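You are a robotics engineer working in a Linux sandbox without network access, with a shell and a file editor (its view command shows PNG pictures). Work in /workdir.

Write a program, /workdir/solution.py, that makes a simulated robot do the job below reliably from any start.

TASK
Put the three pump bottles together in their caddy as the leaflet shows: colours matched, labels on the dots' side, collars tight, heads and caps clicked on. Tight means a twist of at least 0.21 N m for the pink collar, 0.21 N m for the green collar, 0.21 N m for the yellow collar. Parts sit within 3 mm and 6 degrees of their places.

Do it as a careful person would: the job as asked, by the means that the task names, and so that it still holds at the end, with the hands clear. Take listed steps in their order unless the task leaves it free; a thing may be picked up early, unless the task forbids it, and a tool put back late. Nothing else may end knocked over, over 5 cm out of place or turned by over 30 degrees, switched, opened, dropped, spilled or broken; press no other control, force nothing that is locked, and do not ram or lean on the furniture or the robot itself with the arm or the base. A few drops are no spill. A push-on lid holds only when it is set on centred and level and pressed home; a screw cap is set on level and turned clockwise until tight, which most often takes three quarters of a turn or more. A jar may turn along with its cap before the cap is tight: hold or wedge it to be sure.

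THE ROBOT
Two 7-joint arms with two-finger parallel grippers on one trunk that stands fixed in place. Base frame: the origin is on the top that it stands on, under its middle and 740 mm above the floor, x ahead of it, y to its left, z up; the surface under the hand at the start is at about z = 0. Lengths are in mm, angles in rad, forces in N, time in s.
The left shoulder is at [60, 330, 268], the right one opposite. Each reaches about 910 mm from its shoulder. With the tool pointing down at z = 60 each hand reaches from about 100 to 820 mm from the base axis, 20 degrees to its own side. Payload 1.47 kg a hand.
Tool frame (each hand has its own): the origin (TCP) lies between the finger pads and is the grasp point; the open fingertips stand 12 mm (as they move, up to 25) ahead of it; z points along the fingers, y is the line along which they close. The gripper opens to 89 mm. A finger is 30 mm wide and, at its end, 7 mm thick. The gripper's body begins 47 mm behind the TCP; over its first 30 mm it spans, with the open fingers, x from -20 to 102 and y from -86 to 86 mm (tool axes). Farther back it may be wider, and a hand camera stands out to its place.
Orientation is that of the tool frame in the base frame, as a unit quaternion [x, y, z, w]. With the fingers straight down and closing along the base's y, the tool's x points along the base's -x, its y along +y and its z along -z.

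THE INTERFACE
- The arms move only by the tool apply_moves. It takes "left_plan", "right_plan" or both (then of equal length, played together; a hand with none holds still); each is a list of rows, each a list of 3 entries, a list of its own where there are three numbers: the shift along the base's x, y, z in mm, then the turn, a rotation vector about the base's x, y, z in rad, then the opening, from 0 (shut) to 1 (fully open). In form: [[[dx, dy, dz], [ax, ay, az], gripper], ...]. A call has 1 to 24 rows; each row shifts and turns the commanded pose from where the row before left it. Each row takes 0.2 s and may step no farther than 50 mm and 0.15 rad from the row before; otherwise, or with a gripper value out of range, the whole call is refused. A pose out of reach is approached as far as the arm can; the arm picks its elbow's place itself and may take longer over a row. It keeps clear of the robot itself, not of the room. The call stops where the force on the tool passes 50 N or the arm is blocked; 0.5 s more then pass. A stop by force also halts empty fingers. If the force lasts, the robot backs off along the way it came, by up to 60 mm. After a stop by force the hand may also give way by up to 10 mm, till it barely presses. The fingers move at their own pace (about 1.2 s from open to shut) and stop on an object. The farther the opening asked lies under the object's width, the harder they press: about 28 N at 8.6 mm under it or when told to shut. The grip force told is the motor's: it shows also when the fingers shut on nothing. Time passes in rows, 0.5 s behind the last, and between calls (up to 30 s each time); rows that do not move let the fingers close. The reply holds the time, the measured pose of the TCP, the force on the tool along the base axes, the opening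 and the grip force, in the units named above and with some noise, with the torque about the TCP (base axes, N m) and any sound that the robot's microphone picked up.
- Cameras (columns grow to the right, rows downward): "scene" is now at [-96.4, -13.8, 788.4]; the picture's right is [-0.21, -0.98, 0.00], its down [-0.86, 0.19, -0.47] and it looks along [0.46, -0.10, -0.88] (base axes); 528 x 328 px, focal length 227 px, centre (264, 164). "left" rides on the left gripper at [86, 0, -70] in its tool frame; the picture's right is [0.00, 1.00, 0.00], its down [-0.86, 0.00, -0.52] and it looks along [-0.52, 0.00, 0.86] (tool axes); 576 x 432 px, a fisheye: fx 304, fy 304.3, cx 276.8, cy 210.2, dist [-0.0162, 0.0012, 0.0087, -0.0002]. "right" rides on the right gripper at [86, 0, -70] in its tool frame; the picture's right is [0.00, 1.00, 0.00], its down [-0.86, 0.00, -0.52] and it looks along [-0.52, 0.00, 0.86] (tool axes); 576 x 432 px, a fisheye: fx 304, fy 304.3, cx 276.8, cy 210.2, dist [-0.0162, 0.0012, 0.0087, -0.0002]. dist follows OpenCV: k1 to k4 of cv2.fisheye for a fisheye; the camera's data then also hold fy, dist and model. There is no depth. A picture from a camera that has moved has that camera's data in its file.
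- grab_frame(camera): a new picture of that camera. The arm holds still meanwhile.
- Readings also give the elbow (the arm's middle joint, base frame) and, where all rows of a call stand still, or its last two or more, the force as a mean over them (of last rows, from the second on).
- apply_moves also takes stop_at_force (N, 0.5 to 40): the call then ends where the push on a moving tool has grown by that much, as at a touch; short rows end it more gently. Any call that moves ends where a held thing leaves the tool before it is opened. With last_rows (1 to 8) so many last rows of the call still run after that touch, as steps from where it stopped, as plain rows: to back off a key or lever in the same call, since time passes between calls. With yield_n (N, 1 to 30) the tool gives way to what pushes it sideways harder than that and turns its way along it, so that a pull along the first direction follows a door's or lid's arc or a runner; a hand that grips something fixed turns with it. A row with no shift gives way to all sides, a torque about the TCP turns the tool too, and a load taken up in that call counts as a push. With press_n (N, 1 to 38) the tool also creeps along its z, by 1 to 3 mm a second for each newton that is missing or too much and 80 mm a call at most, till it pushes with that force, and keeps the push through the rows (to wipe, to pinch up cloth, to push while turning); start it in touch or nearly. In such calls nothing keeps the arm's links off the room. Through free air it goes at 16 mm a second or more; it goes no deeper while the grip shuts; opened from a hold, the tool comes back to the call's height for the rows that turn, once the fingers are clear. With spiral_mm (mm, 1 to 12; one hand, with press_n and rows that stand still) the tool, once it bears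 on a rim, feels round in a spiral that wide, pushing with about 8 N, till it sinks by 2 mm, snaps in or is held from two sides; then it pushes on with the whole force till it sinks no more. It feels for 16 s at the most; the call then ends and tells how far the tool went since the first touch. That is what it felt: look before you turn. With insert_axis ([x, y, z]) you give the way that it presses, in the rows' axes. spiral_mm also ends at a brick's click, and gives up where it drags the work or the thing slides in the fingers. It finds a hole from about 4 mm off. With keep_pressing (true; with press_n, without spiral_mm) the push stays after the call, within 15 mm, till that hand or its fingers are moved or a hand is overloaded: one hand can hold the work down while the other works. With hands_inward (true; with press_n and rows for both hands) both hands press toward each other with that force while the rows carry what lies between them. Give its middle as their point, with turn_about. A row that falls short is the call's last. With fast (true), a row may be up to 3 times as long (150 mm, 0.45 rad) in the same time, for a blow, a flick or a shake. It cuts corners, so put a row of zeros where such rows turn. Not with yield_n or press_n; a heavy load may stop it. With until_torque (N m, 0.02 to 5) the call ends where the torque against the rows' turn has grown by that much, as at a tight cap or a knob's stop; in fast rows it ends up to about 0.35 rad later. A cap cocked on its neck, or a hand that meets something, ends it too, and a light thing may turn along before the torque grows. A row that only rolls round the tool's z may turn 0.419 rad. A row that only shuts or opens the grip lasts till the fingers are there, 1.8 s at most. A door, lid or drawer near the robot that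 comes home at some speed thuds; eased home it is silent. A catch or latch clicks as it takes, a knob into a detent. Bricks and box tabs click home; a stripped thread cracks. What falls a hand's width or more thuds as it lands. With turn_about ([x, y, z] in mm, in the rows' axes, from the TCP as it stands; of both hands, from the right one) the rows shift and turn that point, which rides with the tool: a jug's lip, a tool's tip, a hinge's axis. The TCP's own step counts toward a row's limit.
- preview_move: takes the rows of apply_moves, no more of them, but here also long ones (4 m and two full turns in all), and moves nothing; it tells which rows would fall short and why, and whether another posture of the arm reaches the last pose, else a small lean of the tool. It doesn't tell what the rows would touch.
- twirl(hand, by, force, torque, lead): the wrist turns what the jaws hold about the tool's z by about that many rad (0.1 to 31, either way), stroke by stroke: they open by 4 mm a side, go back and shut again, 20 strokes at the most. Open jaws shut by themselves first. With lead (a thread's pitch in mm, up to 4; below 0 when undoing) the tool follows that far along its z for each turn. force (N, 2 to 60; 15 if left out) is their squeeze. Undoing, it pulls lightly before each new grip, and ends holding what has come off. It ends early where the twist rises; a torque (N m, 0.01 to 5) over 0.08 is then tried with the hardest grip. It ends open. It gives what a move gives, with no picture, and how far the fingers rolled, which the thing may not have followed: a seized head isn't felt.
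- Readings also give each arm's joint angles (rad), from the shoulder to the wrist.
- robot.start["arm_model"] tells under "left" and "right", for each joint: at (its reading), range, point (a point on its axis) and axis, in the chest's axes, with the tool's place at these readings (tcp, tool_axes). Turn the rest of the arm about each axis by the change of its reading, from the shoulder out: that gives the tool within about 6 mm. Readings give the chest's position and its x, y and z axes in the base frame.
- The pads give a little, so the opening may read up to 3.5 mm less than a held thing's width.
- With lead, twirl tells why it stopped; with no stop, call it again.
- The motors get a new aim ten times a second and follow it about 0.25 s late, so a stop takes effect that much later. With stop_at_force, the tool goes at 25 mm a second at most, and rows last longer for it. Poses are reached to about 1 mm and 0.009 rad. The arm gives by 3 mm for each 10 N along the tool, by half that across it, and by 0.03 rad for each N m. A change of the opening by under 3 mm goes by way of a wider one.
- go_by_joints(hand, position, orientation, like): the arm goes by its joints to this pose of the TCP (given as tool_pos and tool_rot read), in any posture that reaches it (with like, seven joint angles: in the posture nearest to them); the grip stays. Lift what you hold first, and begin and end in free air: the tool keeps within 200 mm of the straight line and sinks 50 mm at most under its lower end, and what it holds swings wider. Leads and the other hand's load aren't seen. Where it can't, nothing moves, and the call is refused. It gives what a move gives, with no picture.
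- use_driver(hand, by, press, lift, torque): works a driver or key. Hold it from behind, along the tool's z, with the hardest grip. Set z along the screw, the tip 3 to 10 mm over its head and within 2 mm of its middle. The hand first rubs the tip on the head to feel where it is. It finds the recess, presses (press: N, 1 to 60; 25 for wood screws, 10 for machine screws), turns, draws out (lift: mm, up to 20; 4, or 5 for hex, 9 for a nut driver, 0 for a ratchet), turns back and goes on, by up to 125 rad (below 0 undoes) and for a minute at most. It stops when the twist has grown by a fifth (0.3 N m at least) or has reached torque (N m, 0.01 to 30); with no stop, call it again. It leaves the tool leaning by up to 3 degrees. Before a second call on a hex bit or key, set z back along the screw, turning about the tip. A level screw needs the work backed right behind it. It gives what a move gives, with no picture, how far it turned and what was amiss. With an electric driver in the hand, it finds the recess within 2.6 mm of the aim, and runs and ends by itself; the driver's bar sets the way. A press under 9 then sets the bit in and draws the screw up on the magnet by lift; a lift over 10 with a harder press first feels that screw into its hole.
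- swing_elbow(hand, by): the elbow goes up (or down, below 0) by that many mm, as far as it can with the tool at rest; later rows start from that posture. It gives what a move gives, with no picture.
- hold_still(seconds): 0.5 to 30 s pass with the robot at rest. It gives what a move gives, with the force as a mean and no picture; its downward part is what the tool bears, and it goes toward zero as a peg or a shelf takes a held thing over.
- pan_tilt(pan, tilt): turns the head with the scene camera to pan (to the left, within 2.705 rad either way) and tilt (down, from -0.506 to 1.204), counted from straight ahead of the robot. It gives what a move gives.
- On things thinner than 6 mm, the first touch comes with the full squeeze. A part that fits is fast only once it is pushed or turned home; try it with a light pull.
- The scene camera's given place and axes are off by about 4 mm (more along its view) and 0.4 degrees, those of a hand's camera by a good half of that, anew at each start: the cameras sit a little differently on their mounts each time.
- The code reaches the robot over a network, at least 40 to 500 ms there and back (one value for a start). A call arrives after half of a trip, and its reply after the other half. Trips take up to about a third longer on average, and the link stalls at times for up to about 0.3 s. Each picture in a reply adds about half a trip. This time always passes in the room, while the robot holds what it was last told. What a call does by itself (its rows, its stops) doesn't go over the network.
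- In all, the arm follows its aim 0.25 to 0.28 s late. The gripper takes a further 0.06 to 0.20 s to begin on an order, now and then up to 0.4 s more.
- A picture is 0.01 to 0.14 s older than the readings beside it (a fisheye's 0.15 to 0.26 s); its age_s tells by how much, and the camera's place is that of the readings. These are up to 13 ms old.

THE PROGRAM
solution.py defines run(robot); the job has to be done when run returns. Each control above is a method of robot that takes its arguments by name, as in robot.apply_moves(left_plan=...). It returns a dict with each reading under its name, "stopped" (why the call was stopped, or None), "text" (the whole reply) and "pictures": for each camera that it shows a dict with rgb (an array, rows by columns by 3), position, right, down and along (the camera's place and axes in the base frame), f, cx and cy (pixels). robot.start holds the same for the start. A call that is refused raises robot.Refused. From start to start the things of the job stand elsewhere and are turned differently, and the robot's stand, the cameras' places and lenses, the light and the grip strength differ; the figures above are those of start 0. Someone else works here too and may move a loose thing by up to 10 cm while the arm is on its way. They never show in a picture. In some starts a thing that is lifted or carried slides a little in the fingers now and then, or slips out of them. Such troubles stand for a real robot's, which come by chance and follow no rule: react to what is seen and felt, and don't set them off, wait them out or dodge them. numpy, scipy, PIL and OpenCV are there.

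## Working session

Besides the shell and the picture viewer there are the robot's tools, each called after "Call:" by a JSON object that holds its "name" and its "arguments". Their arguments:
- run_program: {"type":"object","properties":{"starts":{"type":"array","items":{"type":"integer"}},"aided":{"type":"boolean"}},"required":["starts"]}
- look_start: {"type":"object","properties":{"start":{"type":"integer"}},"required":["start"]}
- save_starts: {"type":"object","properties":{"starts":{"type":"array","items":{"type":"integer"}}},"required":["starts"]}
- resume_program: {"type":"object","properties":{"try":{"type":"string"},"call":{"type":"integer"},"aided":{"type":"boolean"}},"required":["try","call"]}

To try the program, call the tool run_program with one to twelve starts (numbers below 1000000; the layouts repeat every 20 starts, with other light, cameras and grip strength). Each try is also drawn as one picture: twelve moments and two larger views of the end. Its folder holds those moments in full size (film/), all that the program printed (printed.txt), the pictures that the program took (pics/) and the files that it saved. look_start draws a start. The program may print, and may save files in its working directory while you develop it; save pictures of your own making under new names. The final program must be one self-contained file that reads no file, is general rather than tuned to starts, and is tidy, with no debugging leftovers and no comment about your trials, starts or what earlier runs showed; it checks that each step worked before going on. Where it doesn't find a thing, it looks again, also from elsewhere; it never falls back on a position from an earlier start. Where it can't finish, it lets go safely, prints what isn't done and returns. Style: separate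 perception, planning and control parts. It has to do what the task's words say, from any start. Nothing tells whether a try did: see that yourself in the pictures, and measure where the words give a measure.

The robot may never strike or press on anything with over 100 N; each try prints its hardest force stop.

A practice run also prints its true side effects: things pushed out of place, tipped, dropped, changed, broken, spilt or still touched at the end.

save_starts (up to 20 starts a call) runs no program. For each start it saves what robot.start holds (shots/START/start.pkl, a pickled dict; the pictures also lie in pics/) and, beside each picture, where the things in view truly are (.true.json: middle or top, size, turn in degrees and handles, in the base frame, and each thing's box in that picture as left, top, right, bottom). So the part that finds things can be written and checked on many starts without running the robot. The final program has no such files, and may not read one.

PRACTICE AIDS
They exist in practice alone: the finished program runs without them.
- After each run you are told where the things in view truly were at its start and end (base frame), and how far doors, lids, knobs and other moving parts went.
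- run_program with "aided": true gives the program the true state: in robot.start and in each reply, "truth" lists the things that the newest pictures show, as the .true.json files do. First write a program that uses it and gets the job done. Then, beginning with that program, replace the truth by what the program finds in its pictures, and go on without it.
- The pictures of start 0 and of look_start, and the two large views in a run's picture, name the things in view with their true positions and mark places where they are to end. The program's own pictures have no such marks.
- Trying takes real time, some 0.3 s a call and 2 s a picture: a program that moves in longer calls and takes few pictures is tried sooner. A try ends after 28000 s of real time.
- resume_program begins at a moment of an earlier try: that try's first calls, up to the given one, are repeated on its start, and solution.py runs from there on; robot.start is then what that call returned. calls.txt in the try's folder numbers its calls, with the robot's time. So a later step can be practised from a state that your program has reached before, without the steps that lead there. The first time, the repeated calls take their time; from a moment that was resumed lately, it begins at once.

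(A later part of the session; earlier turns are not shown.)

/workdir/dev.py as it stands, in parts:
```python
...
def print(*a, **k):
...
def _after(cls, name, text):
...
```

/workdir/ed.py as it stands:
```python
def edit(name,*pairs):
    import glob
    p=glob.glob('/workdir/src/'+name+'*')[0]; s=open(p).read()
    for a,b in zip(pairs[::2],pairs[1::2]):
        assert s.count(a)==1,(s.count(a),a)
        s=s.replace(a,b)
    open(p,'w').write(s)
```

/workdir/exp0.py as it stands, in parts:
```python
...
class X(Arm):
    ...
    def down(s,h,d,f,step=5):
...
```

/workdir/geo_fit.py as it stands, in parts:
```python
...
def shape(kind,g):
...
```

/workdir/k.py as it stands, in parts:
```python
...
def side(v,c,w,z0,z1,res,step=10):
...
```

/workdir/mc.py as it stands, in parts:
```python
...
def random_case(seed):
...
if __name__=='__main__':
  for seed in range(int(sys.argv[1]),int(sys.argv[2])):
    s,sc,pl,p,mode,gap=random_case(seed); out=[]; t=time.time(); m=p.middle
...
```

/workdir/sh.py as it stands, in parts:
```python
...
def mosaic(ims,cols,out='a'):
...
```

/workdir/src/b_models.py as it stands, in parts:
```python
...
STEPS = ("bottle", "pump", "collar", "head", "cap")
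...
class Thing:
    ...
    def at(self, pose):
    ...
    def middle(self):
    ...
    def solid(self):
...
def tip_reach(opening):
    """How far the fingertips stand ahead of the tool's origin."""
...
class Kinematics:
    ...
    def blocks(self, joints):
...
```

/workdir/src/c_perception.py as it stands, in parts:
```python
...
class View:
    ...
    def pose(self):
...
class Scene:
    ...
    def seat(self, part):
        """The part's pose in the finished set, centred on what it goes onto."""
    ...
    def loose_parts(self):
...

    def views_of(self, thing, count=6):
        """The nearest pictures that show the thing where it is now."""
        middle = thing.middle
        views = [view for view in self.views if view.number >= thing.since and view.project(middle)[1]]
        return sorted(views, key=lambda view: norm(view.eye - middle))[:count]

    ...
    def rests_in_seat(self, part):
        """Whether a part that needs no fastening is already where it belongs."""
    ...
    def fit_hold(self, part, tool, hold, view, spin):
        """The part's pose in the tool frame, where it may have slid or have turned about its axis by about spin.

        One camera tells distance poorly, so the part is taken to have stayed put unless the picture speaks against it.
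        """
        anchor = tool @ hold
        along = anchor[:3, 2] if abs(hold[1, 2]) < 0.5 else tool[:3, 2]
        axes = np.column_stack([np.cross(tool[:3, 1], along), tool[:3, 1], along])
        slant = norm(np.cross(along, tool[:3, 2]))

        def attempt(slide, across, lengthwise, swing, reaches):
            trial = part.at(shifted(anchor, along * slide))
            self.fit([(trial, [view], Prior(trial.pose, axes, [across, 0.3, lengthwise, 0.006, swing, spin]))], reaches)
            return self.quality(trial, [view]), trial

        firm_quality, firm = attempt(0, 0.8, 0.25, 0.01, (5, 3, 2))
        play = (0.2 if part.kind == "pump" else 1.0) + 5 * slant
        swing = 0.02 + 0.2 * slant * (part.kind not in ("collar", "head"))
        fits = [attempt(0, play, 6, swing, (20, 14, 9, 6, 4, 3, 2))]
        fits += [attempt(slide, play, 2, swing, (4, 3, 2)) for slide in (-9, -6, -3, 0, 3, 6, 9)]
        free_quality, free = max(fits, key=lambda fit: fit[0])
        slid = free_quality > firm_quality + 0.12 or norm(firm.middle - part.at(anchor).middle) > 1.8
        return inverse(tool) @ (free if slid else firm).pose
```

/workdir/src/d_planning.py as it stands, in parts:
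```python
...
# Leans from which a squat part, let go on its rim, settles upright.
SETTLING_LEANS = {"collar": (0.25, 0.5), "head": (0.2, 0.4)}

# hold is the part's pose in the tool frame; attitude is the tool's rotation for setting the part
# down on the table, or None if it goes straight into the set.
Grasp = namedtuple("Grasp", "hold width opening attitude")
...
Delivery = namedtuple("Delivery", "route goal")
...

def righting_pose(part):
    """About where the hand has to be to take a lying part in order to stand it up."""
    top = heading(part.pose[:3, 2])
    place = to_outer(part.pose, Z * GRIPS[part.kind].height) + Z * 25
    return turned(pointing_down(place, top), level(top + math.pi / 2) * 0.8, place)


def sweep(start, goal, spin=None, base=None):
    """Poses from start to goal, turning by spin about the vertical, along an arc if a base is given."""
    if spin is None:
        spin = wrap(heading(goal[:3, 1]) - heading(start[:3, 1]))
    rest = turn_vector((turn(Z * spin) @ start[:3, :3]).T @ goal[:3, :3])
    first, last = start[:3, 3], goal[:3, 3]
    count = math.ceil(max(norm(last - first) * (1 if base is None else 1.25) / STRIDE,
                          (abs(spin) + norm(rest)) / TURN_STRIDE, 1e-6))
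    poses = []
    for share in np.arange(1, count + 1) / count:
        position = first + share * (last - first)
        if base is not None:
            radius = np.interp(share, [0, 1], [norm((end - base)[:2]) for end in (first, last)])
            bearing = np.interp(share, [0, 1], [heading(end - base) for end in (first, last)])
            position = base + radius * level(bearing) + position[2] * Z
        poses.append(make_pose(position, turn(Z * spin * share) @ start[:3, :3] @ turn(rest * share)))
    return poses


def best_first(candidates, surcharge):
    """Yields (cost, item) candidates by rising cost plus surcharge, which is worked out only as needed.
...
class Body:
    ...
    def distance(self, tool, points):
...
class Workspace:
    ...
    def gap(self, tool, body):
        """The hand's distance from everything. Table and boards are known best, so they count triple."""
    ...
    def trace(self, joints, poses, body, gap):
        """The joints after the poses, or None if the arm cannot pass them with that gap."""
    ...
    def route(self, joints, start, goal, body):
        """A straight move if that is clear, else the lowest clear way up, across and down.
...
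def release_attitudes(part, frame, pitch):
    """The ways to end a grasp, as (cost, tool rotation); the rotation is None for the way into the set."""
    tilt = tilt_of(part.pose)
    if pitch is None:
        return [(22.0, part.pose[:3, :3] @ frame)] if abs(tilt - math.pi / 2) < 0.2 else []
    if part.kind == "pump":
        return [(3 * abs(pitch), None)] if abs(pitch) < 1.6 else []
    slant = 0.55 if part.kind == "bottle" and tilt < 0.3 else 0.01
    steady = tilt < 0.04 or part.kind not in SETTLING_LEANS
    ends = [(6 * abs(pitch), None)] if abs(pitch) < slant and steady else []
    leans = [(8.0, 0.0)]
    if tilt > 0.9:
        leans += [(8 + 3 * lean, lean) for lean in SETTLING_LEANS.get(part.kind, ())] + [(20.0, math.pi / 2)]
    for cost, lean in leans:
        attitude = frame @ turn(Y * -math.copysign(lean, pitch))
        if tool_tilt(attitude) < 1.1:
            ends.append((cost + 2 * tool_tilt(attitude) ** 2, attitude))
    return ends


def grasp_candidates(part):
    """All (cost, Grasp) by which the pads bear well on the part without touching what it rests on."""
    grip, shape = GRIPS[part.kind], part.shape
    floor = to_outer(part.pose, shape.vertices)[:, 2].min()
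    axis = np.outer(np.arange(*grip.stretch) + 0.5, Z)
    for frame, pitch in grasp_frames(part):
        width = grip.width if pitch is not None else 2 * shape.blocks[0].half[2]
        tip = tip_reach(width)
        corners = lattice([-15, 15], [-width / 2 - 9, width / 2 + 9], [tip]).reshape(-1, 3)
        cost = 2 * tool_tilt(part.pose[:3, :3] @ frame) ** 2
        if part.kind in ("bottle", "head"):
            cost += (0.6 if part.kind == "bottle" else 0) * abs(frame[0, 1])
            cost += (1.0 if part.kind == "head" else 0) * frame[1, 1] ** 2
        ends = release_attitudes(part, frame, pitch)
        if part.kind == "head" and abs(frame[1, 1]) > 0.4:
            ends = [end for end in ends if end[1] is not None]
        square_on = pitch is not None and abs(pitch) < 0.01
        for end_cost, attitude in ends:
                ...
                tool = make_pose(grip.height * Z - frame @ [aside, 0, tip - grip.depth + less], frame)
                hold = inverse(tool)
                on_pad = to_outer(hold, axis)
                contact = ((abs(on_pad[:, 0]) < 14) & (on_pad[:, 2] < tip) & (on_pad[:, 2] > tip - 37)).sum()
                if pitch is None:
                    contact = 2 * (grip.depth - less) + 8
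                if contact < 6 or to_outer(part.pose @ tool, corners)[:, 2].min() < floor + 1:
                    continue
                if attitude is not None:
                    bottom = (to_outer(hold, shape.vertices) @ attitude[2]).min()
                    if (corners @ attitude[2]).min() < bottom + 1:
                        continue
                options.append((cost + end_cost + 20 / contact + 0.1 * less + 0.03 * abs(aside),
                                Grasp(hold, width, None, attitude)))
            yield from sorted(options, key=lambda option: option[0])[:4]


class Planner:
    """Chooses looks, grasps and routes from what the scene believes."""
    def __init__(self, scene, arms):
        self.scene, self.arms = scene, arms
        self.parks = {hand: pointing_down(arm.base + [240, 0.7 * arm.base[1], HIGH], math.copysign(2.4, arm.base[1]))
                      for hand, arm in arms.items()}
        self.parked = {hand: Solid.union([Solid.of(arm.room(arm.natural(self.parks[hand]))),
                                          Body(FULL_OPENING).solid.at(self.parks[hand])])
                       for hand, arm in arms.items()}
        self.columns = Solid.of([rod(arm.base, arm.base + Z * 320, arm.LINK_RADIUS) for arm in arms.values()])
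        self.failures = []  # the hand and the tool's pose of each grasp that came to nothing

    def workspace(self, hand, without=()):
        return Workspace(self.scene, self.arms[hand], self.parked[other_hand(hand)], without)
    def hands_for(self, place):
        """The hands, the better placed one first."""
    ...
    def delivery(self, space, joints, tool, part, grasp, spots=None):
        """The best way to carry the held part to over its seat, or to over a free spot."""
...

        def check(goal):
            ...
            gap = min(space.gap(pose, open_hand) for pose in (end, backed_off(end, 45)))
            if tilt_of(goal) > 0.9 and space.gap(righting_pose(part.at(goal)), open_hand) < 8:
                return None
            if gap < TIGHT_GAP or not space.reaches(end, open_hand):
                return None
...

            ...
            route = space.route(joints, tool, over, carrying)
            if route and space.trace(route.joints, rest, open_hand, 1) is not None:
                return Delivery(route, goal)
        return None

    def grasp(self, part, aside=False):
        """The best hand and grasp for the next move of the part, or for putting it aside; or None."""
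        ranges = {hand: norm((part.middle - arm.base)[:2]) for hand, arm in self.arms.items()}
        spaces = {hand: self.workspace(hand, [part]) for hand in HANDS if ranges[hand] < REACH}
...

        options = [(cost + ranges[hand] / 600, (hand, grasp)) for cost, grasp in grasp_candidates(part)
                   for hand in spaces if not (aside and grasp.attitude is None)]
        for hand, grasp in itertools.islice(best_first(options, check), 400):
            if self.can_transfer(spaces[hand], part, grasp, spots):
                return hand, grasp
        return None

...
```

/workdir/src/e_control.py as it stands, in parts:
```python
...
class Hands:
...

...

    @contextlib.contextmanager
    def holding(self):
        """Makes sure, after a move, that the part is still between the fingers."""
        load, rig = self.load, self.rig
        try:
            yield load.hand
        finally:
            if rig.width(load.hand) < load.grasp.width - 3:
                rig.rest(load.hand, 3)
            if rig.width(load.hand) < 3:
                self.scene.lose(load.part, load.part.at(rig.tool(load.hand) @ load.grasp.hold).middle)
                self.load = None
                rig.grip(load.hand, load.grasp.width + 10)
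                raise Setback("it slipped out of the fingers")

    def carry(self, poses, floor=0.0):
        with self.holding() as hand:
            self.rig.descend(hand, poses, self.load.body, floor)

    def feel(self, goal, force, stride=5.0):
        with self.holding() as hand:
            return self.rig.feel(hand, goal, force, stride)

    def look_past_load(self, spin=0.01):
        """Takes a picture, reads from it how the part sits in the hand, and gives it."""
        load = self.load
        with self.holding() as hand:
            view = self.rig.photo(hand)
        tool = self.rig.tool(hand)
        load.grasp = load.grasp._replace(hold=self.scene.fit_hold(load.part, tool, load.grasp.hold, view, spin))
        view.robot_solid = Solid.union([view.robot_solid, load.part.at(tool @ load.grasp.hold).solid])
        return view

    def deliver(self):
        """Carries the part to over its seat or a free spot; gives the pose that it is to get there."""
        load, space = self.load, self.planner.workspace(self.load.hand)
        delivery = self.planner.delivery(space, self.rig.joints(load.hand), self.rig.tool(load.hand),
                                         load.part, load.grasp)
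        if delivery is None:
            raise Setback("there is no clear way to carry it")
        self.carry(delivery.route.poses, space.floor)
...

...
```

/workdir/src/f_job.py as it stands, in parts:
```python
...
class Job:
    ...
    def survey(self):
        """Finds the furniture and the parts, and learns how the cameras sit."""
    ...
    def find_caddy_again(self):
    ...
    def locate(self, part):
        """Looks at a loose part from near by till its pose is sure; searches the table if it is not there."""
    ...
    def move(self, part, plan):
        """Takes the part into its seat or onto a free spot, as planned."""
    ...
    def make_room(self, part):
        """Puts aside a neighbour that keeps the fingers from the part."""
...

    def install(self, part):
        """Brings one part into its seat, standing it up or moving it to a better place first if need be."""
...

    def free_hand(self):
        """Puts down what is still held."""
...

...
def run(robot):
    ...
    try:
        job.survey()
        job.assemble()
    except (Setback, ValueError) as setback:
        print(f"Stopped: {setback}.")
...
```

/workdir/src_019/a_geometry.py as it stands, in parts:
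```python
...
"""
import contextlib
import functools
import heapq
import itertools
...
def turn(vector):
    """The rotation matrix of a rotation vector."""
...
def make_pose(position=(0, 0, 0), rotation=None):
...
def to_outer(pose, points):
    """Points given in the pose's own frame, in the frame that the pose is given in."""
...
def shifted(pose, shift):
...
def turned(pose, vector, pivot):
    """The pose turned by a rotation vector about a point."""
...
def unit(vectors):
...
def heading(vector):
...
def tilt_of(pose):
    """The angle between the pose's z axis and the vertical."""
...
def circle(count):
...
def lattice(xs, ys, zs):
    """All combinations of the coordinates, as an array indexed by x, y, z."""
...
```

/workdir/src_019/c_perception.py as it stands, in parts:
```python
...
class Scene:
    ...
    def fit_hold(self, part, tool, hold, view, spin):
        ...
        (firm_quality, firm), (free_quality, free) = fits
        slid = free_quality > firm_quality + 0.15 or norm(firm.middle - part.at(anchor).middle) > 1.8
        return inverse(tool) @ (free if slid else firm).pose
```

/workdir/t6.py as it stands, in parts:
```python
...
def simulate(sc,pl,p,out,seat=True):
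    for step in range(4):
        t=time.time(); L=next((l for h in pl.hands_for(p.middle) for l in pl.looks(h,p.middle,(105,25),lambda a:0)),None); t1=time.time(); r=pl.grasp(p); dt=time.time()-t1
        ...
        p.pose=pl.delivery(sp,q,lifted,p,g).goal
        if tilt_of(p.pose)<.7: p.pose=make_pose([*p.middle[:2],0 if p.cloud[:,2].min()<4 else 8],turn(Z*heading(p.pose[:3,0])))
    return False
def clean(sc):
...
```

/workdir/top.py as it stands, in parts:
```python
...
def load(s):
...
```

```bash
cd /workdir; cat > /tmp/e3.py <<'EOF'
from ed import edit
edit('c_','free_quality > firm_quality + 0.12','free_quality > firm_quality + 0.15')
s=open('src/d_planning.py').read()
a=s.index('def righting_pose'); b=s.index('def sweep(')
s=s[:a]+'''def stance(pose):
    """0 for a part that stands, 1 for one that lies or is about to, 2 for one that is upside down."""
    return int(np.digitize(tilt_of(pose), [0.9, 2.3]))


def end_stance(grasp):
    return 0 if grasp.attitude is None else stance(grasp.attitude @ grasp.hold[:3, :3])


def fingertips(width):
    return lattice([-15, 15], [-width / 2 - 9, width / 2 + 9], [tip_reach(width)]).reshape(-1, 3)


def fall_height(part, grasp):
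    """How far over a surface the part is when the fingertips have come down to 1 mm over it."""
    up = grasp.attitude[2]
    return max((to_outer(grasp.hold, part.shape.vertices) @ up).min() - (fingertips(grasp.width) @ up).min() + 1, 0)


'''+s[b:]
open('src/d_planning.py','w').write(s)
edit('d_',
'''SETTLING_LEANS = {"collar": (0.25, 0.5), "head": (0.2, 0.4)}
''','''SETTLING_LEANS = {"collar": (0.25, 0.5), "head": (0.2, 0.4)}
# Leans from which such a part, turned from upside down, tips over onto its side.
TIPPING_LEANS = {"collar": (1.84,), "head": (1.8, 2.04)}
''',
'''    if pitch is None:
        return [(22.0, part.pose[:3, :3] @ frame)] if abs(tilt - math.pi / 2) < 0.2 else []
    if part.kind == "pump":
        return [(3 * abs(pitch), None)] if abs(pitch) < 1.6 else []
''','''    ends = [(24.0, part.pose[:3, :3] @ frame)] if stance(part.pose) else []
    if pitch is None:
        return ends
    if part.kind == "pump":
        return ends + [(3 * abs(pitch), None)] * int(abs(pitch) < 1.6)
''',
'''    ends = [(6 * abs(pitch), None)] if abs(pitch) < slant and steady else []
    leans = [(8.0, 0.0)]
    if tilt > 0.9:
        leans += [(8 + 3 * lean, lean) for lean in SETTLING_LEANS.get(part.kind, ())] + [(20.0, math.pi / 2)]
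''','''    if abs(pitch) < slant and steady:
        ends.append((6 * abs(pitch), None))
    leans = [(8.0, 0.0)]
    if stance(part.pose):
        leans += [(8 + 3 * lean, lean) for lean in SETTLING_LEANS.get(part.kind, ())]
    if stance(part.pose) == 2:
        leans += [(10 + 2 * lean, lean) for lean in (math.pi / 2, *TIPPING_LEANS.get(part.kind, ()))]
''',
'''        corners = lattice([-15, 15], [-width / 2 - 9, width / 2 + 9], [tip]).reshape(-1, 3)
''','''        corners = fingertips(width)
''',
'''                if attitude is not None:
                    bottom = (to_outer(hold, shape.vertices) @ attitude[2]).min()
                    if (corners @ attitude[2]).min() < bottom + 1:
                        continue
                options.append((cost + end_cost + 20 / contact + 0.1 * less + 0.03 * abs(aside),
                                Grasp(hold, width, None, attitude)))
''','''                grasp = Grasp(hold, width, None, attitude)
                fall = 0 if attitude is None else fall_height(part, grasp)
                if fall <= (8 if end_stance(grasp) == 1 else 0):
                    options.append((cost + end_cost + 20 / contact + 0.1 * less + 0.03 * abs(aside) + fall / 4, grasp))
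''',
'''            poses = []
            for (cost, spot), spin in itertools.product(spots, circle(12)):
                rotation = turn(Z * spin) @ grasp.attitude @ grasp.hold[:3, :3]
                bottom = (part.shape.vertices @ rotation[2]).min()
                poses.append((cost, make_pose(spot - rotation @ part.shape.middle * [1, 1, 0] - Z * bottom, rotation)))
''','''            poses, first = [], grasp.attitude @ grasp.hold[:3, :3]
            height = fall_height(part, grasp) - (part.shape.vertices @ first[2]).min()
            for (cost, spot), spin in itertools.product(spots, circle(12) - heading(first[:, 2])):
                rotation = turn(Z * spin) @ first
                homeward = unit(self.arms[self.hands_for(spot)[0]].base - spot)
                poses.append((cost - 1.5 * (stance(first) == 1) * rotation[:, 2] @ homeward,
                              make_pose(spot - rotation @ part.shape.middle * [1, 1, 0] + Z * height, rotation)))
''',
'''            if tilt_of(goal) > 0.9 and space.gap(righting_pose(part.at(goal)), open_hand) < 8:
                return None
''','',
'''            if route and space.trace(route.joints, rest, open_hand, 1) is not None:
                return Delivery(route, goal)
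        return None

    def grasp(self, part, aside=False):
        """The best hand and grasp for the next move of the part, or for putting it aside; or None."""
''','''            if route and space.trace(route.joints, rest, open_hand, 1) is not None and self.leads_on(part.at(goal)):
                return Delivery(route, goal)
        return None

    def leads_on(self, part):
        """Whether a part that is to be laid down like this can be turned further upright from there."""
        if not stance(part.pose) or abs(math.sin(2 * tilt_of(part.pose))) > 0.3:
            return True
        key = (part.name, *np.round(part.middle[:2] / 20), *np.round(part.pose[:3, 2] * 4))
        if key not in self.outlooks:
            self.outlooks[key] = self.best_grasp(part, lambda grasp: end_stance(grasp) < stance(part.pose), 30)
        return self.outlooks[key] is not None

    def grasp(self, part, aside=False):
        """The best hand and grasp for the next move of the part, or for putting it aside; or None."""
        self.outlooks.clear()
        return self.best_grasp(part, lambda grasp: grasp.attitude is not None or not aside, 400)

    def best_grasp(self, part, suits, limit):
''',
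'''                   for hand in spaces if not (aside and grasp.attitude is None)]
        for hand, grasp in itertools.islice(best_first(options, check), 400):
''','''                   for hand in spaces if suits(grasp)]
        for hand, grasp in itertools.islice(best_first(options, check), limit):
''',
'''that came to nothing
''','''that came to nothing
        self.outlooks = {}  # the next grasp from places where the part in work might be laid down
''')
s=open('t6.py').read()
s=s.replace('''        if tilt_of(p.pose)<.7: p.pose''','''        if 1.7<tilt_of(p.pose)<2.3:
            u=p.pose[:3,2]; T=turned(p.pose,np.cross(Z,unit(u*[1,1,0]))*(math.pi/2-tilt_of(p.pose)),p.middle); p.pose=T
        if stance(p.pose)==1:
            z=to_outer(p.pose,p.shape.blocks[0].corners if p.kind=='head' else p.shape.vertices)[:,2].min(); p.pose=shifted(p.pose,Z*((8 if min(b.solid.distance(p.middle[None]*[1,1,0]+Z*4)[0] for b in sc.boards)<0 else 0)-z))
        if tilt_of(p.pose)<.7: p.pose''').replace('for step in range(4):','for step in range(5):')
open('t6.py','w').write(s)
EOF
python3 /tmp/e3.py; grep FAIL mc0.txt | awk '{print $1}' > /tmp/fails0.txt; wc -l /tmp/fails0.txt; python3 - <<'EOF'
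s=open('/workdir/mc.py').read()
s=s.replace("for seed in range(int(sys.argv[1]),int(sys.argv[2])):","for seed in (range(int(sys.argv[1]),int(sys.argv[2])) if sys.argv[1].isdigit() else [int(x) for x in open(sys.argv[1]).read().split()][int(sys.argv[2])::2]):")
open('/workdir/mc.py','w').write(s)
EOF
(timeout 570 python3 mc.py /tmp/fails0.txt 0 > /tmp/m0.txt 2>&1 &) ; timeout 570 python3 mc.py /tmp/fails0.txt 1 > /tmp/m1.txt 2>&1; cat /tmp/m0.txt /tmp/m1.txt | cut -c1-220
```

```text
85 /tmp/fails0.txt
1 106 OK collar down [472. -62.   9.] gap 13 caddy r492 55s 2 
7 119 OK head down [ 378. -261.    7.] gap 51 caddy r325 15s 2 
20 117 FAIL pump lie [ 252. -180.   11.] gap 9 caddy r243 1s 1 ['pink pump: NONE 1s at [ 252. -180.   11.] tilt 85']
27 100 FAIL head lie [ 164. -328.    8.] gap 29 green head r104 1s 1 ['pink head: NONE 1s at [ 164. -328.    8.] tilt 90']
32 117 FAIL bottle lie [ 55. -93.  23.] gap 20 post r237 3s 1 ['yellow bottle: NONE 3s at [ 55. -93.  23.] tilt 90']
50 112 OK head down [326.  -8.   7.] gap 8 caddy r418 40s 2 
60 102 OK pump lie [ 76. 540.  12.] gap 127 pink cap r210 7s 2 
75 111 FAIL pump lie [ 149. -340.   11.] gap 15 caddy r89 1s 1 ['pink pump: NONE 1s at [ 149. -340.   11.] tilt 85']
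84 111 FAIL head down [ 105. -203.    7.] gap 15 caddy r134 50s 1 ['pink head: NONE 50s at [ 105. -203.    7.] tilt 180']
91 112 OK pump lie [468. 150.  11.] gap 28 leaflet r445 7s 2 
102 106 FAIL bottle lie [ 378. -243.   31.] gap 37 yellow pump r330 2s 1 ['green bottle: NONE 2s at [ 378. -243.   31.] tilt 90']
107 101 FAIL head lie [461. -66.   8.] gap 19 caddy r480 9s 1 ['yellow head: NONE 9s at [461. -66.   8.] tilt 90']
132 113 FAIL bottle lie [ 266. -105.   23.] gap 1 caddy r305 2s 1 ['pink bottle: NONE 1s at [ 266. -105.   23.] tilt 90']
141 105 OK head down [189. -10.   7.] gap 40 caddy r345 16s 3 
148 101 FAIL head lie [420. 122.   8.] gap 1 caddy r416 6s 1 ['green head: NONE 6s at [420. 122.   8.] tilt 90']
153 111 FAIL cap lie [ 357. -261.   20.] gap 3 caddy r304 11s 1 ['green cap: NONE 11s at [ 357. -261.   20.] tilt 90']
155 101 OK pump lie [ 236. -101.   12.] gap 12 pink cap r289 7s 2 
166 117 FAIL head up [ 418. -344.   15.] gap 81 leaflet r358 6s 1 ['pink head: NONE 6s at [ 418. -344.   15.] tilt 0']
168 105 FAIL pump lie [  61. -154.   11.] gap 34 caddy r176 2s 1 ['pink pump: NONE 2s at [  61. -154.   11.] tilt 85']
171 113 FAIL bottle lie [ 333. -351.   31.] gap 14 yellow pump r274 1s 1 ['yellow bottle: NONE 1s at [ 333. -351.   31.] tilt 90']
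184 105 OK bottle lie [ 236. -341.   31.] gap 10 green collar r176 4s 2 
188 105 OK bottle lie [134.  93.  23.] gap 43 yellow cap r248 5s 2 
198 105 FAIL head down [ 135. -310.    7.] gap 1 caddy r78 12s 1 ['yellow head: NONE 12s at [ 135. -310.    7.] tilt 180']
210 103 FAIL head lie [ 378. -364.   16.] gap 2 rack r320 1s 1 ['green head: NONE 1s at [ 378. -364.   16.] tilt 90']
221 105 FAIL collar lie [ 358. -269.   24.] gap 5 rack r304 6s 1 ['green collar: NONE 6s at [ 358. -269.   24.] tilt 90']
248 107 FAIL head lie [ 75. 243.   8.] gap 14 yellow cap r88 1s 1 ['yellow head: NONE 1s at [ 75. 243.   8.] tilt 90']
256 106 OK head down [280. 161.   7.] gap 24 pink cap r278 7s 2 
258 107 OK pump lie [ 353. -188.   12.] gap 7 caddy r325 4s 2 
265 112 FAIL pump lie [306.  -1.  11.] gap 31 caddy r410 3s 1 ['yellow pump: NONE 3s at [306.  -1.  11.] tilt 85']
293 101 FAIL head down [ 221. -290.    7.] gap 90 yellow head r166 25s 5 ['green head r r166 tilt30>33 gap10.4 op31 1.5s look 150 0.0s', 'green head r r263 tilt0>0 gap17.8 op29 5.9s look 150 0.0s', 'green head r r263 til
304 112 OK collar down [325.  31.   9.] gap 5 caddy r399 55s 2 
315 110 OK head down [177. 397.   7.] gap 62 pink cap r135 4s 2 
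325 100 FAIL collar lie [152. 272.  15.] gap 21 pink cap r108 6s 1 ['green collar: NONE 5s at [152. 272.  15.] tilt 90']
339 100 OK pump lie [194. -18.  12.] gap 17 caddy r340 3s 1 
348 103 OK pump lie [ 422. -275.   11.] gap 27 leaflet r366 2s 1 
355 106 FAIL pump lie [420. 130.  12.] gap 11 caddy r411 2s 1 ['pink pump: NONE 2s at [420. 130.  12.] tilt 85']
361 112 FAIL pump lie [ 161. -313.   12.] gap 19 pink collar r103 1s 1 ['yellow pump: NONE 1s at [ 161. -313.   12.] tilt 85']
365 101 OK head down [ 411. -326.   15.] gap 37 yellow head r351 8s 2 
369 112 FAIL head lie [332.   6.   8.] gap 4 caddy r423 9s 1 ['yellow head: NONE 9s at [332.   6.   8.] tilt 90']
386 104 OK pump lie [ 339. -136.   12.] gap 15 caddy r340 5s 1 
2 113 FAIL pump lie [40. 39. 11.] gap 5 post r292 1s 1 ['pink pump: NONE 1s at [40. 39. 11.] tilt 85']
12 110 FAIL pump lie [  59. -218.   11.] gap 30 caddy r112 1s 1 ['yellow pump: NONE 1s at [  59. -218.   11.] tilt 85']
24 105 OK pump lie [322. -41.  12.] gap 15 leaflet r390 5s 1 
30 101 OK pump lie [ 113. -111.   12.] gap 64 pink cap r225 4s 2 
37 102 FAIL head lie [380. 109.   8.] gap 11 caddy r389 4s 1 ['green head: NONE 4s at [380. 109.   8.] tilt 90']
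54 104 FAIL pump lie [271. 356.  20.] gap 7 pink cap r213 1s 1 ['pink pump: NONE 1s at [271. 356.  20.] tilt 85']
61 105 OK pump lie [375. 137.  20.] gap 28 leaflet r369 4s 1 
83 112 OK pump lie [ 356. -287.   20.] gap 17 yellow pump r299 7s 1 
87 110 OK collar down [126. -59.   9.] gap 37 caddy r279 30s 2 
92 106 FAIL head up [494. -25.   7.] gap 19 leaflet r530 27s 1 ['yellow head: NONE 27s at [494. -25.   7.] tilt 0']
105 103 OK head down [ 434. -122.    7.] gap 21 caddy r428 23s 2 
124 117 OK head down [188. -34.   7.] gap 60 caddy r322 16s 2 
140 110 FAIL head lie [ 419. -456.   16.] gap 66 rack r381 1s 1 ['yellow head: NONE 1s at [ 419. -456.   16.] tilt 90']
145 107 OK head lie [ 546. -372.    8.] gap 78 rack r488 5s 2 
152 111 OK pump lie [  76. -110.   12.] gap 51 caddy r221 4s 1 
154 104 FAIL collar lie [ 167. -331.   16.] gap 25 yellow collar r107 4s 1 ['green collar: NONE 4s at [ 167. -331.   16.] tilt 90']
159 117 FAIL cap lie [ 172. -342.   20.] gap 27 caddy r113 3s 1 ['green cap: NONE 3s at [ 172. -342.   20.] tilt 90']
167 112 OK bottle lie [281.  -0.  23.] gap 8 yellow cap r397 6s 2 
170 113 OK head down [225.  52.   7.] gap 42 caddy r323 30s 2 
172 104 OK bottle lie [236.  32.  23.] gap 34 caddy r346 4s 2 
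187 110 OK pump lie [ 314. -368.   20.] gap 28 yellow pump r256 3s 1 
190 104 FAIL collar up [118. 269.   9.] gap 5 pink cap r84 5s 1 ['pink collar: NONE 5s at [118. 269.   9.] tilt 0']
202 102 FAIL pump lie [395. -39.  11.] gap 9 leaflet r443 2s 1 ['green pump: NONE 2s at [395. -39.  11.] tilt 85']
219 102 FAIL head lie [199. 143.   8.] gap 6 green cap r233 5s 1 ['yellow head: NONE 5s at [199. 143.   8.] tilt 90']
246 111 OK pump lie [ 240. -283.   11.] gap 17 caddy r186 4s 1 
250 105 OK pump lie [285. -45.  11.] gap 32 leaflet r363 5s 1 
257 112 OK head down [316. -67.   7.] gap 27 caddy r367 22s 3 
264 101 OK pump lie [ 249. -514.   12.] gap 127 green collar r263 7s 2 
270 110 OK pump lie [125.  44.  11.] gap 64 green cap r293 6s 2 
294 101 FAIL head lie [276. -29.   8.] gap 3 pink cap r370 8s 1 ['pink head: NONE 8s at [276. -29.   8.] tilt 90']
310 101 OK collar down [464. -92.   9.] gap 15 caddy r469 46s 2 
323 113 FAIL pump lie [82. 52. 11.] gap 22 green cap r279 3s 1 ['yellow pump: NONE 3s at [82. 52. 11.] tilt 85']
334 110 FAIL collar lie [ 136. -287.   15.] gap 5 caddy r87 11s 1 ['pink collar: NONE 11s at [ 136. -287.   15.] tilt 90']
346 107 FAIL pump lie [305.  13.  11.] gap 3 caddy r401 2s 1 ['yellow pump: NONE 2s at [305.  13.  11.] tilt 85']
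354 111 FAIL head up [151. 352.   7.] gap 21 green cap r94 3s 1 ['pink head: NONE 3s at [151. 352.   7.] tilt 0']
357 110 FAIL pump lie [ 119. -124.   11.] gap 28 caddy r214 2s 1 ['pink pump: NONE 2s at [ 119. -124.   11.] tilt 85']
363 101 FAIL cap down [461. -86.  32.] gap 7 caddy r469 59s 1 ['pink cap: NONE 59s at [461. -86.  32.] tilt 180']
367 112 OK pump lie [616. 299.  12.] gap 72 leaflet r557 9s 2 
374 112 OK bottle lie [200. 503.  23.] gap 94 pink cap r223 17s 3 
388 106 FAIL bottle lie [  81. -208.   23.] gap 27 post r123 1s 1 ['pink bottle: NONE 1s at [  81. -208.   23.] tilt 90']
393 111 OK pump lie [ 474. -570.   12.] gap 33 rack r478 2s 2 
397 117 FAIL collar down [ 390. -320.   17.] gap 58 rack r330 15s 1 ['yellow collar: NONE 15s at [ 390. -320.   17.] tilt 180']
```

```bash
cd /workdir; cat > u6.py <<'EOF'
from mc import *
ims=[]
for seed in map(int,sys.argv[1:]):
    s,sc,pl,p,mode,gap=random_case(seed); im=top(sc,p.middle[:2],600,420); cv2.circle(im,(210,210),28,(255,255,255),1); cv2.putText(im,f'{seed} {p.name} {mode}',(3,14),0,.5,(255,255,255)); ims.append(im)
mosaic(ims,4)
EOF
python3 u6.py 166 140 397 293 265 357 168 102 107 37 323 20
```

```text
(no output)
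```

View /workdir/v/a.png

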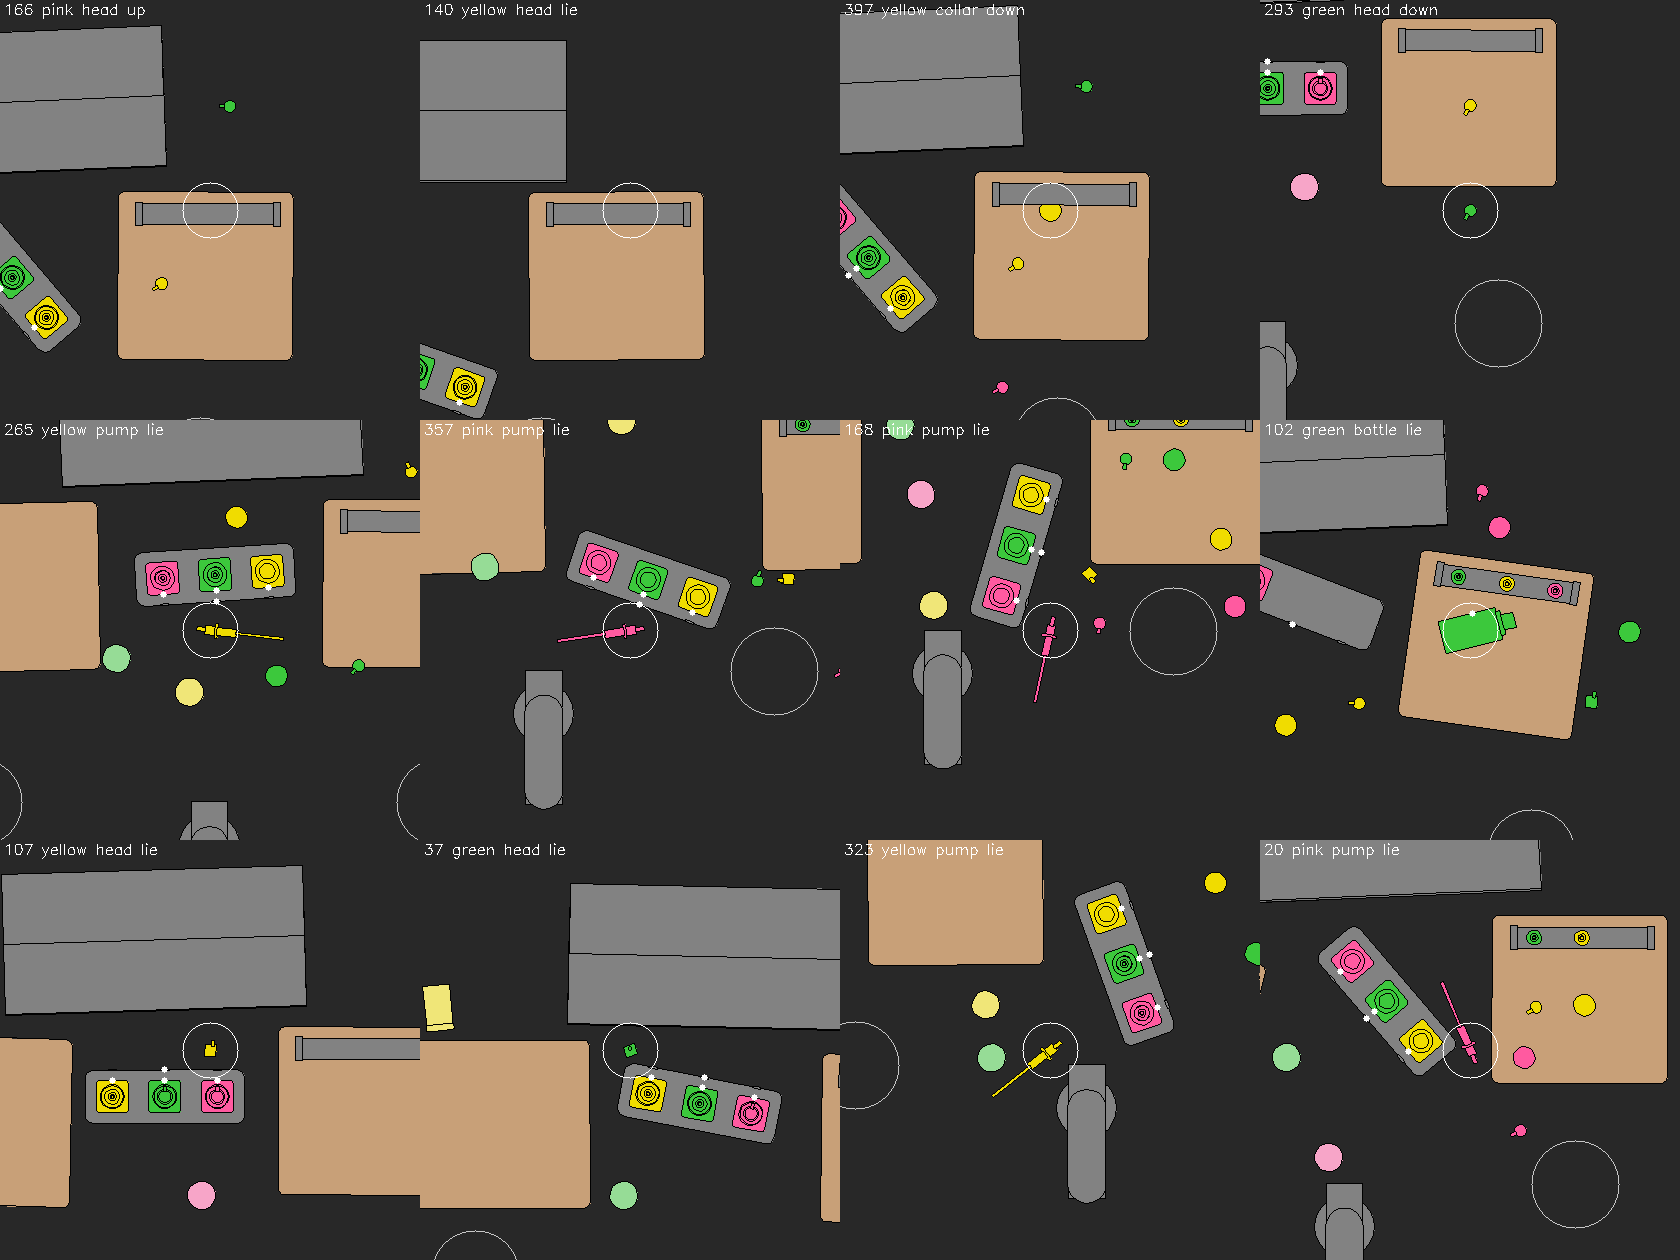

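```bash
cd /workdir; cat > /tmp/e4.py <<'EOF'
from ed import edit
edit('a_','import contextlib\n','import contextlib\nimport copy\n')
edit('c_','''    def views_of(self, thing, count=6):
''','''    def foresee(self, part):
        """A copy of the scene in which the parts that come before this one are seated."""
        future = copy.copy(self)
        future.parts = {key: copy.copy(each) for key, each in self.parts.items()}
        for each in itertools.takewhile(lambda each: each.name != part.name, future.parts.values()):
            each.pose, each.seated = future.seat(each), True
        return future

    def views_of(self, thing, count=6):
''')
edit('d_','''    def best_grasp(self, part, suits, limit):
''','''    def gets_hemmed_in(self, part):
        """Whether the part could hardly be taken once the earlier steps are done."""
        inward = unit((self.scene.caddy.middle - part.middle) * [1, 1, 0])
        return Planner(self.scene.foresee(part), self.arms).grasp(part.at(shifted(part.pose, inward * 3))) is None

    def best_grasp(self, part, suits, limit):
''')
s=open('src/f_job.py').read()
a=s.index('    def install(self'); b=s.index('    def free_hand')
s=s[:a]+'''    @contextlib.contextmanager
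    def working_on(self, part):
        """Notes a setback with the part and gets ready for the next try."""
        try:
            yield
        except (Setback, ValueError) as setback:
            self.troubles[part] = setback
            self.free_hand()
            if isinstance(setback, CaddyMoved):
                self.find_caddy_again()

    def clear_round_caddy(self):
        """Puts aside parts that the bottles would keep the fingers from."""
        for part in self.scene.loose_parts() * 2:
            if part.pose is None or part.kind not in STEPS[2:] or self.scene.caddy.solid.distance(part.cloud).min() > 90:
                continue
            with self.working_on(part):
                if self.planner.gets_hemmed_in(part):
                    self.locate(part)
                    plan = self.planner.grasp(part, aside=True)
                    if plan is not None:
                        self.move(part, plan)

    def install(self, part):
        """Brings one part into its seat, standing it up or moving it to a better place first if need be."""
        self.troubles.setdefault(part, "it could not be brought into a pose from which it goes on")
        for _ in range(self.TRIES):
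            if part.seated:
                return
            with self.working_on(part):
                self.locate(part)
                if self.scene.rests_in_seat(part):
                    part.pose, part.seated = self.scene.seat(part), True
                    return
                plan = self.planner.grasp(part)
                if plan is None:
                    self.make_room(part)
                else:
                    self.move(part, plan)

'''+s[b:]
open('src/f_job.py','w').write(s)
edit('f_','''        job.survey()
''','''        job.survey()
        job.clear_round_caddy()
''')
s=open('dev.py').read()
s+='''_after(Planner, 'gets_hemmed_in', lambda s, r, p: f'{p.name} {r}')
'''
open('dev.py','w').write(s)
EOF
python3 /tmp/e4.py; sh build.sh; cat > u7.py <<'EOF'
from t7 import *
for s in map(int,sys.argv[1:]):
    sc=clean(load(s)); pl=Planner(sc,KIN); t=time.time(); out=[]
    for p in sc.loose_parts():
        if p.kind in STEPS[2:] and sc.caddy.solid.distance(p.cloud).min()<90:
            r=pl.gets_hemmed_in(p); out.append((p.name,round(sc.caddy.solid.distance(p.cloud).min()),r,r and pl.grasp(p,aside=True) is not None))
    print(s,out,'%.0fs'%(time.time()-t),flush=True)
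EOF
(timeout 280 python3 u7.py 100 101 102 103 104 105 106 > /tmp/a.txt 2>&1; timeout 280 python3 t6.py 100 101 102 103 104 105 106 >> /tmp/a.txt 2>&1 ) & timeout 280 python3 u7.py 107 110 111 112 113 117 119;  timeout 280 python3 t6.py 107 110 111 112 113 117 119; wait; cat /tmp/a.txt
```

```text
2705 solution.py
107 [('pink cap', 52, False, False)] 2s
110 [('green head', 31, False, False), ('yellow head', 68, False, False)] 12s
111 [('pink cap', 55, False, False), ('yellow cap', 81, False, False)] 2s
112 [('yellow collar', 27, False, False), ('green cap', 64, False, False)] 4s
113 [('pink cap', 61, False, False)] 1s
117 [('pink collar', 84, False, False)] 1s
119 [('pink collar', 58, False, False), ('pink head', 87, False, False), ('green cap', 31, False, False)] 2s
107
    33s
    pink bottle l r148 tilt23>23 gap12.5 op60 2.6s look 150 0.0s
    pink bottle r r612 tilt30>60 gap25.0 op60 0.6s look 150 0.0s
    yellow bottle l r586 tilt30>30 gap6.6 op60 2.1s look 150 0.0s
    pink collar r r158 tilt22>23 gap10.0 op45 4.4s look 150 0.0s
    yellow collar r r225 tilt7>8 gap11.5 op45 1.5s look 150 0.0s
    pink head r r464 tilt15>15 gap5.0 op33 2.3s look 150 0.0s
    green head r r161 tilt23>23 gap12.8 op31 2.9s look 150 0.0s
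110
    34s
    pink bottle l r110 tilt23>seat gap13.7 op60 0.4s look 185 0.0s
    yellow bottle l r487 tilt0>0 gap25.0 op60 1.6s look 150 0.0s
    yellow bottle r r612 tilt15>seat gap25.0 op60 1.4s look 150 0.0s
    yellow collar r r433 tilt30>30 gap7.4 op45 3.8s look 150 0.0s
    pink head r r99 tilt30>30 gap10.7 op33 2.9s look 150 0.0s
    green head r r132 tilt30>30 gap6.8 op33 8.2s look 150 0.0s
    yellow head r r133 tilt22>22 gap6.5 op43 3.5s look 185 0.0s
    yellow head r r283 tilt8>60 gap12.7 op43 0.3s look 150 0.0s
111
    24s
    pink bottle l r283 tilt7>7 gap17.8 op60 6.1s look 150 0.0s
    pink bottle l r327 tilt37>52 gap25.0 op60 0.3s look 150 0.0s
    yellow bottle l r116 tilt23>23 gap16.8 op60 0.6s look 185 0.0s
    green collar r r164 tilt15>15 gap10.5 op45 1.8s look 150 0.0s
    pink head r r410 tilt0>seat gap2.3 op31 0.4s look 150 0.0s
    green head r r342 tilt15>15 gap7.8 op43 2.6s look 150 0.0s
112
    19s
    pink bottle l r176 tilt8>seat gap25.0 op60 0.2s look 150 0.0s
    yellow bottle l r408 tilt16>38 gap17.3 op60 0.6s look 150 0.0s
    pink collar r r174 tilt15>15 gap12.4 op45 1.5s look 150 0.0s
    yellow collar r r501 tilt0>seat gap4.3 op45 2.3s look 150 0.0s
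    pink head r r354 tilt7>8 gap4.4 op43 2.4s look 150 0.0s
    yellow head r r474 tilt7>8 gap5.9 op31 1.0s look 150 0.0s
113
    31s
    green bottle l r296 tilt45>45 gap20.7 op60 0.1s look 150 0.0s
    yellow bottle r r714 tilt8>seat gap21.7 op60 5.2s look 150 0.0s
    pink collar r r248 tilt0>seat gap4.7 op45 0.8s look 150 0.0s
    green collar r r181 tilt13>8 gap19.4 op45 0.5s look 290 0.0s
    green head r r208 tilt7>8 gap9.0 op31 1.0s look 150 0.0s
    yellow head r r311 tilt15>15 gap5.0 op31 2.6s look 150 0.0s
    green cap l r194 tilt8>8 gap25.0 op53 10.9s look 150 0.0s
117
    27s
    green bottle l r311 tilt45>45 gap21.3 op60 1.3s look 150 0.0s
    yellow bottle l r368 tilt8>8 gap2.6 op53 4.8s look 150 0.0s
    yellow bottle l r318 tilt30>60 gap19.2 op60 0.3s look 150 0.0s
    pink head r r110 tilt30>30 gap7.6 op38 2.8s look 150 0.0s
119
    22s
    pink bottle r r718 tilt8>seat gap25.0 op60 4.9s look 150 0.0s
    green bottle l r187 tilt7>seat gap25.0 op60 0.2s look 150 0.0s
    green collar r r364 tilt15>15 gap7.0 op45 2.5s look 150 0.0s
    yellow collar r r275 tilt21>8 gap15.3 op45 0.4s look 150 0.0s
    green head r r124 tilt30>30 gap10.3 op31 1.4s look 150 0.0s
100 [('yellow collar', 35, False, False)] 1s
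101 [('pink collar', 90, False, False), ('green head', 20, False, False), ('pink cap', 83, False, False)] 3s
102 [('green head', 68, False, False)] 1s
103 [('yellow collar', 62, False, False), ('yellow head', 51, False, False)] 11s
104 [('yellow collar', 60, False, False), ('green head', 53, False, False), ('green cap', 41, False, False)] 3s
105 [('green head', 88, False, False), ('yellow head', 62, True, True), ('yellow cap', 33, False, False)] 10s
106 [('yellow head', 68, False, False)] 0s
100
    24s
    green bottle l r575 tilt15>seat gap6.3 op60 3.2s look 255 0.0s
    green collar r r382 tilt15>15 gap7.6 op45 4.5s look 150 0.0s
    green head r r170 tilt15>15 gap6.6 op31 1.2s look 150 0.0s
    pink cap l r137 tilt15>15 gap25.0 op53 1.8s look 185 0.0s
101
    29s
    green pump r r418 tilt0>seat gap5.7 op27 3.3s look 220 0.0s
    green collar r r126 tilt22>23 gap9.4 op45 2.9s look 185 0.0s
    green head r r516 tilt0>seat gap3.3 op31 1.0s look 150 0.0s
    yellow cap l r136 tilt30>30 gap19.0 op53 6.4s look 185 0.0s
    yellow cap r r642 tilt40>53 gap10.2 op53 2.1s look 150 0.0s
102
    22s
    green bottle l r150 tilt15>seat gap18.4 op60 0.3s look 185 0.0s
    yellow bottle l r172 tilt8>seat gap25.0 op60 0.3s look 150 0.0s
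    pink head r r192 tilt30>30 gap5.9 op31 2.9s look 150 0.0s
    yellow head r r186 tilt15>15 gap9.9 op31 1.9s look 150 0.0s
    yellow cap l r385 tilt0>0 gap25.0 op53 2.4s look 150 0.0s
    yellow cap l r255 tilt40>52 gap10.0 op53 1.0s look 150 0.0s
103
    46s
    green collar r r224 tilt7>8 gap13.6 op45 21.0s look 150 0.0s
    pink head r r124 tilt22>23 gap16.3 op31 1.5s look 185 0.0s
    green head r r198 tilt52>15 gap6.1 op42 0.7s look 150 0.0s
    yellow head r r153 tilt38>38 gap8.3 op33 11.2s look 150 0.0s
    green cap l r277 tilt46>seat gap25.0 op53 0.4s look 150 0.0s
104
    28s
    green bottle l r133 tilt30>30 gap4.2 op53 1.9s look 185 0.0s
    green bottle r r633 tilt30>60 gap17.7 op60 0.5s look 150 0.0s
    pink collar r r459 tilt15>15 gap9.0 op45 2.4s look 150 0.0s
    green collar r r166 tilt15>15 gap10.5 op45 2.5s look 150 0.0s
    green head r r527 tilt8>8 gap7.1 op43 7.2s look 150 0.0s
    yellow head r r338 tilt0>seat gap2.6 op31 0.4s look 150 0.0s
105
    40s
    pink bottle l r116 tilt23>23 gap3.5 op53 0.9s look 220 0.0s
    green bottle l r171 tilt8>seat gap22.0 op60 0.2s look 150 0.0s
    yellow bottle l r310 tilt38>52 gap22.8 op60 0.1s look 150 0.0s
    pink collar r r94 tilt30>30 gap7.7 op45 2.7s look 185 0.0s
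    green collar r r245 tilt45>45 gap13.2 op45 11.0s look 150 0.0s
    yellow collar r r148 tilt23>23 gap10.0 op45 1.8s look 150 0.0s
    pink head r r106 tilt30>30 gap8.8 op42 3.8s look 185 0.0s
    green head r r255 tilt0>seat gap2.0 op31 0.5s look 150 0.0s
    yellow head: NONE 5s at [ 142. -209.    9.] tilt 90
    yellow cap l r319 tilt0>seat gap4.9 op53 1.9s look 185 0.0s
106
    17s
    pink bottle l r153 tilt15>seat gap25.0 op60 0.2s look 150 0.0s
    green bottle l r486 tilt0>0 gap25.0 op60 1.8s look 150 0.0s
    green bottle r r258 tilt45>45 gap20.8 op60 0.2s look 150 0.0s
    green pump r r408 tilt0>seat gap5.7 op27 3.1s look 220 0.0s
    pink head r r523 tilt7>8 gap7.8 op38 1.2s look 185 0.0s
    green head r r233 tilt8>52 gap14.5 op43 0.2s look 150 0.0s
    yellow cap l r383 tilt37>52 gap15.2 op53 0.2s look 150 0.0s
```

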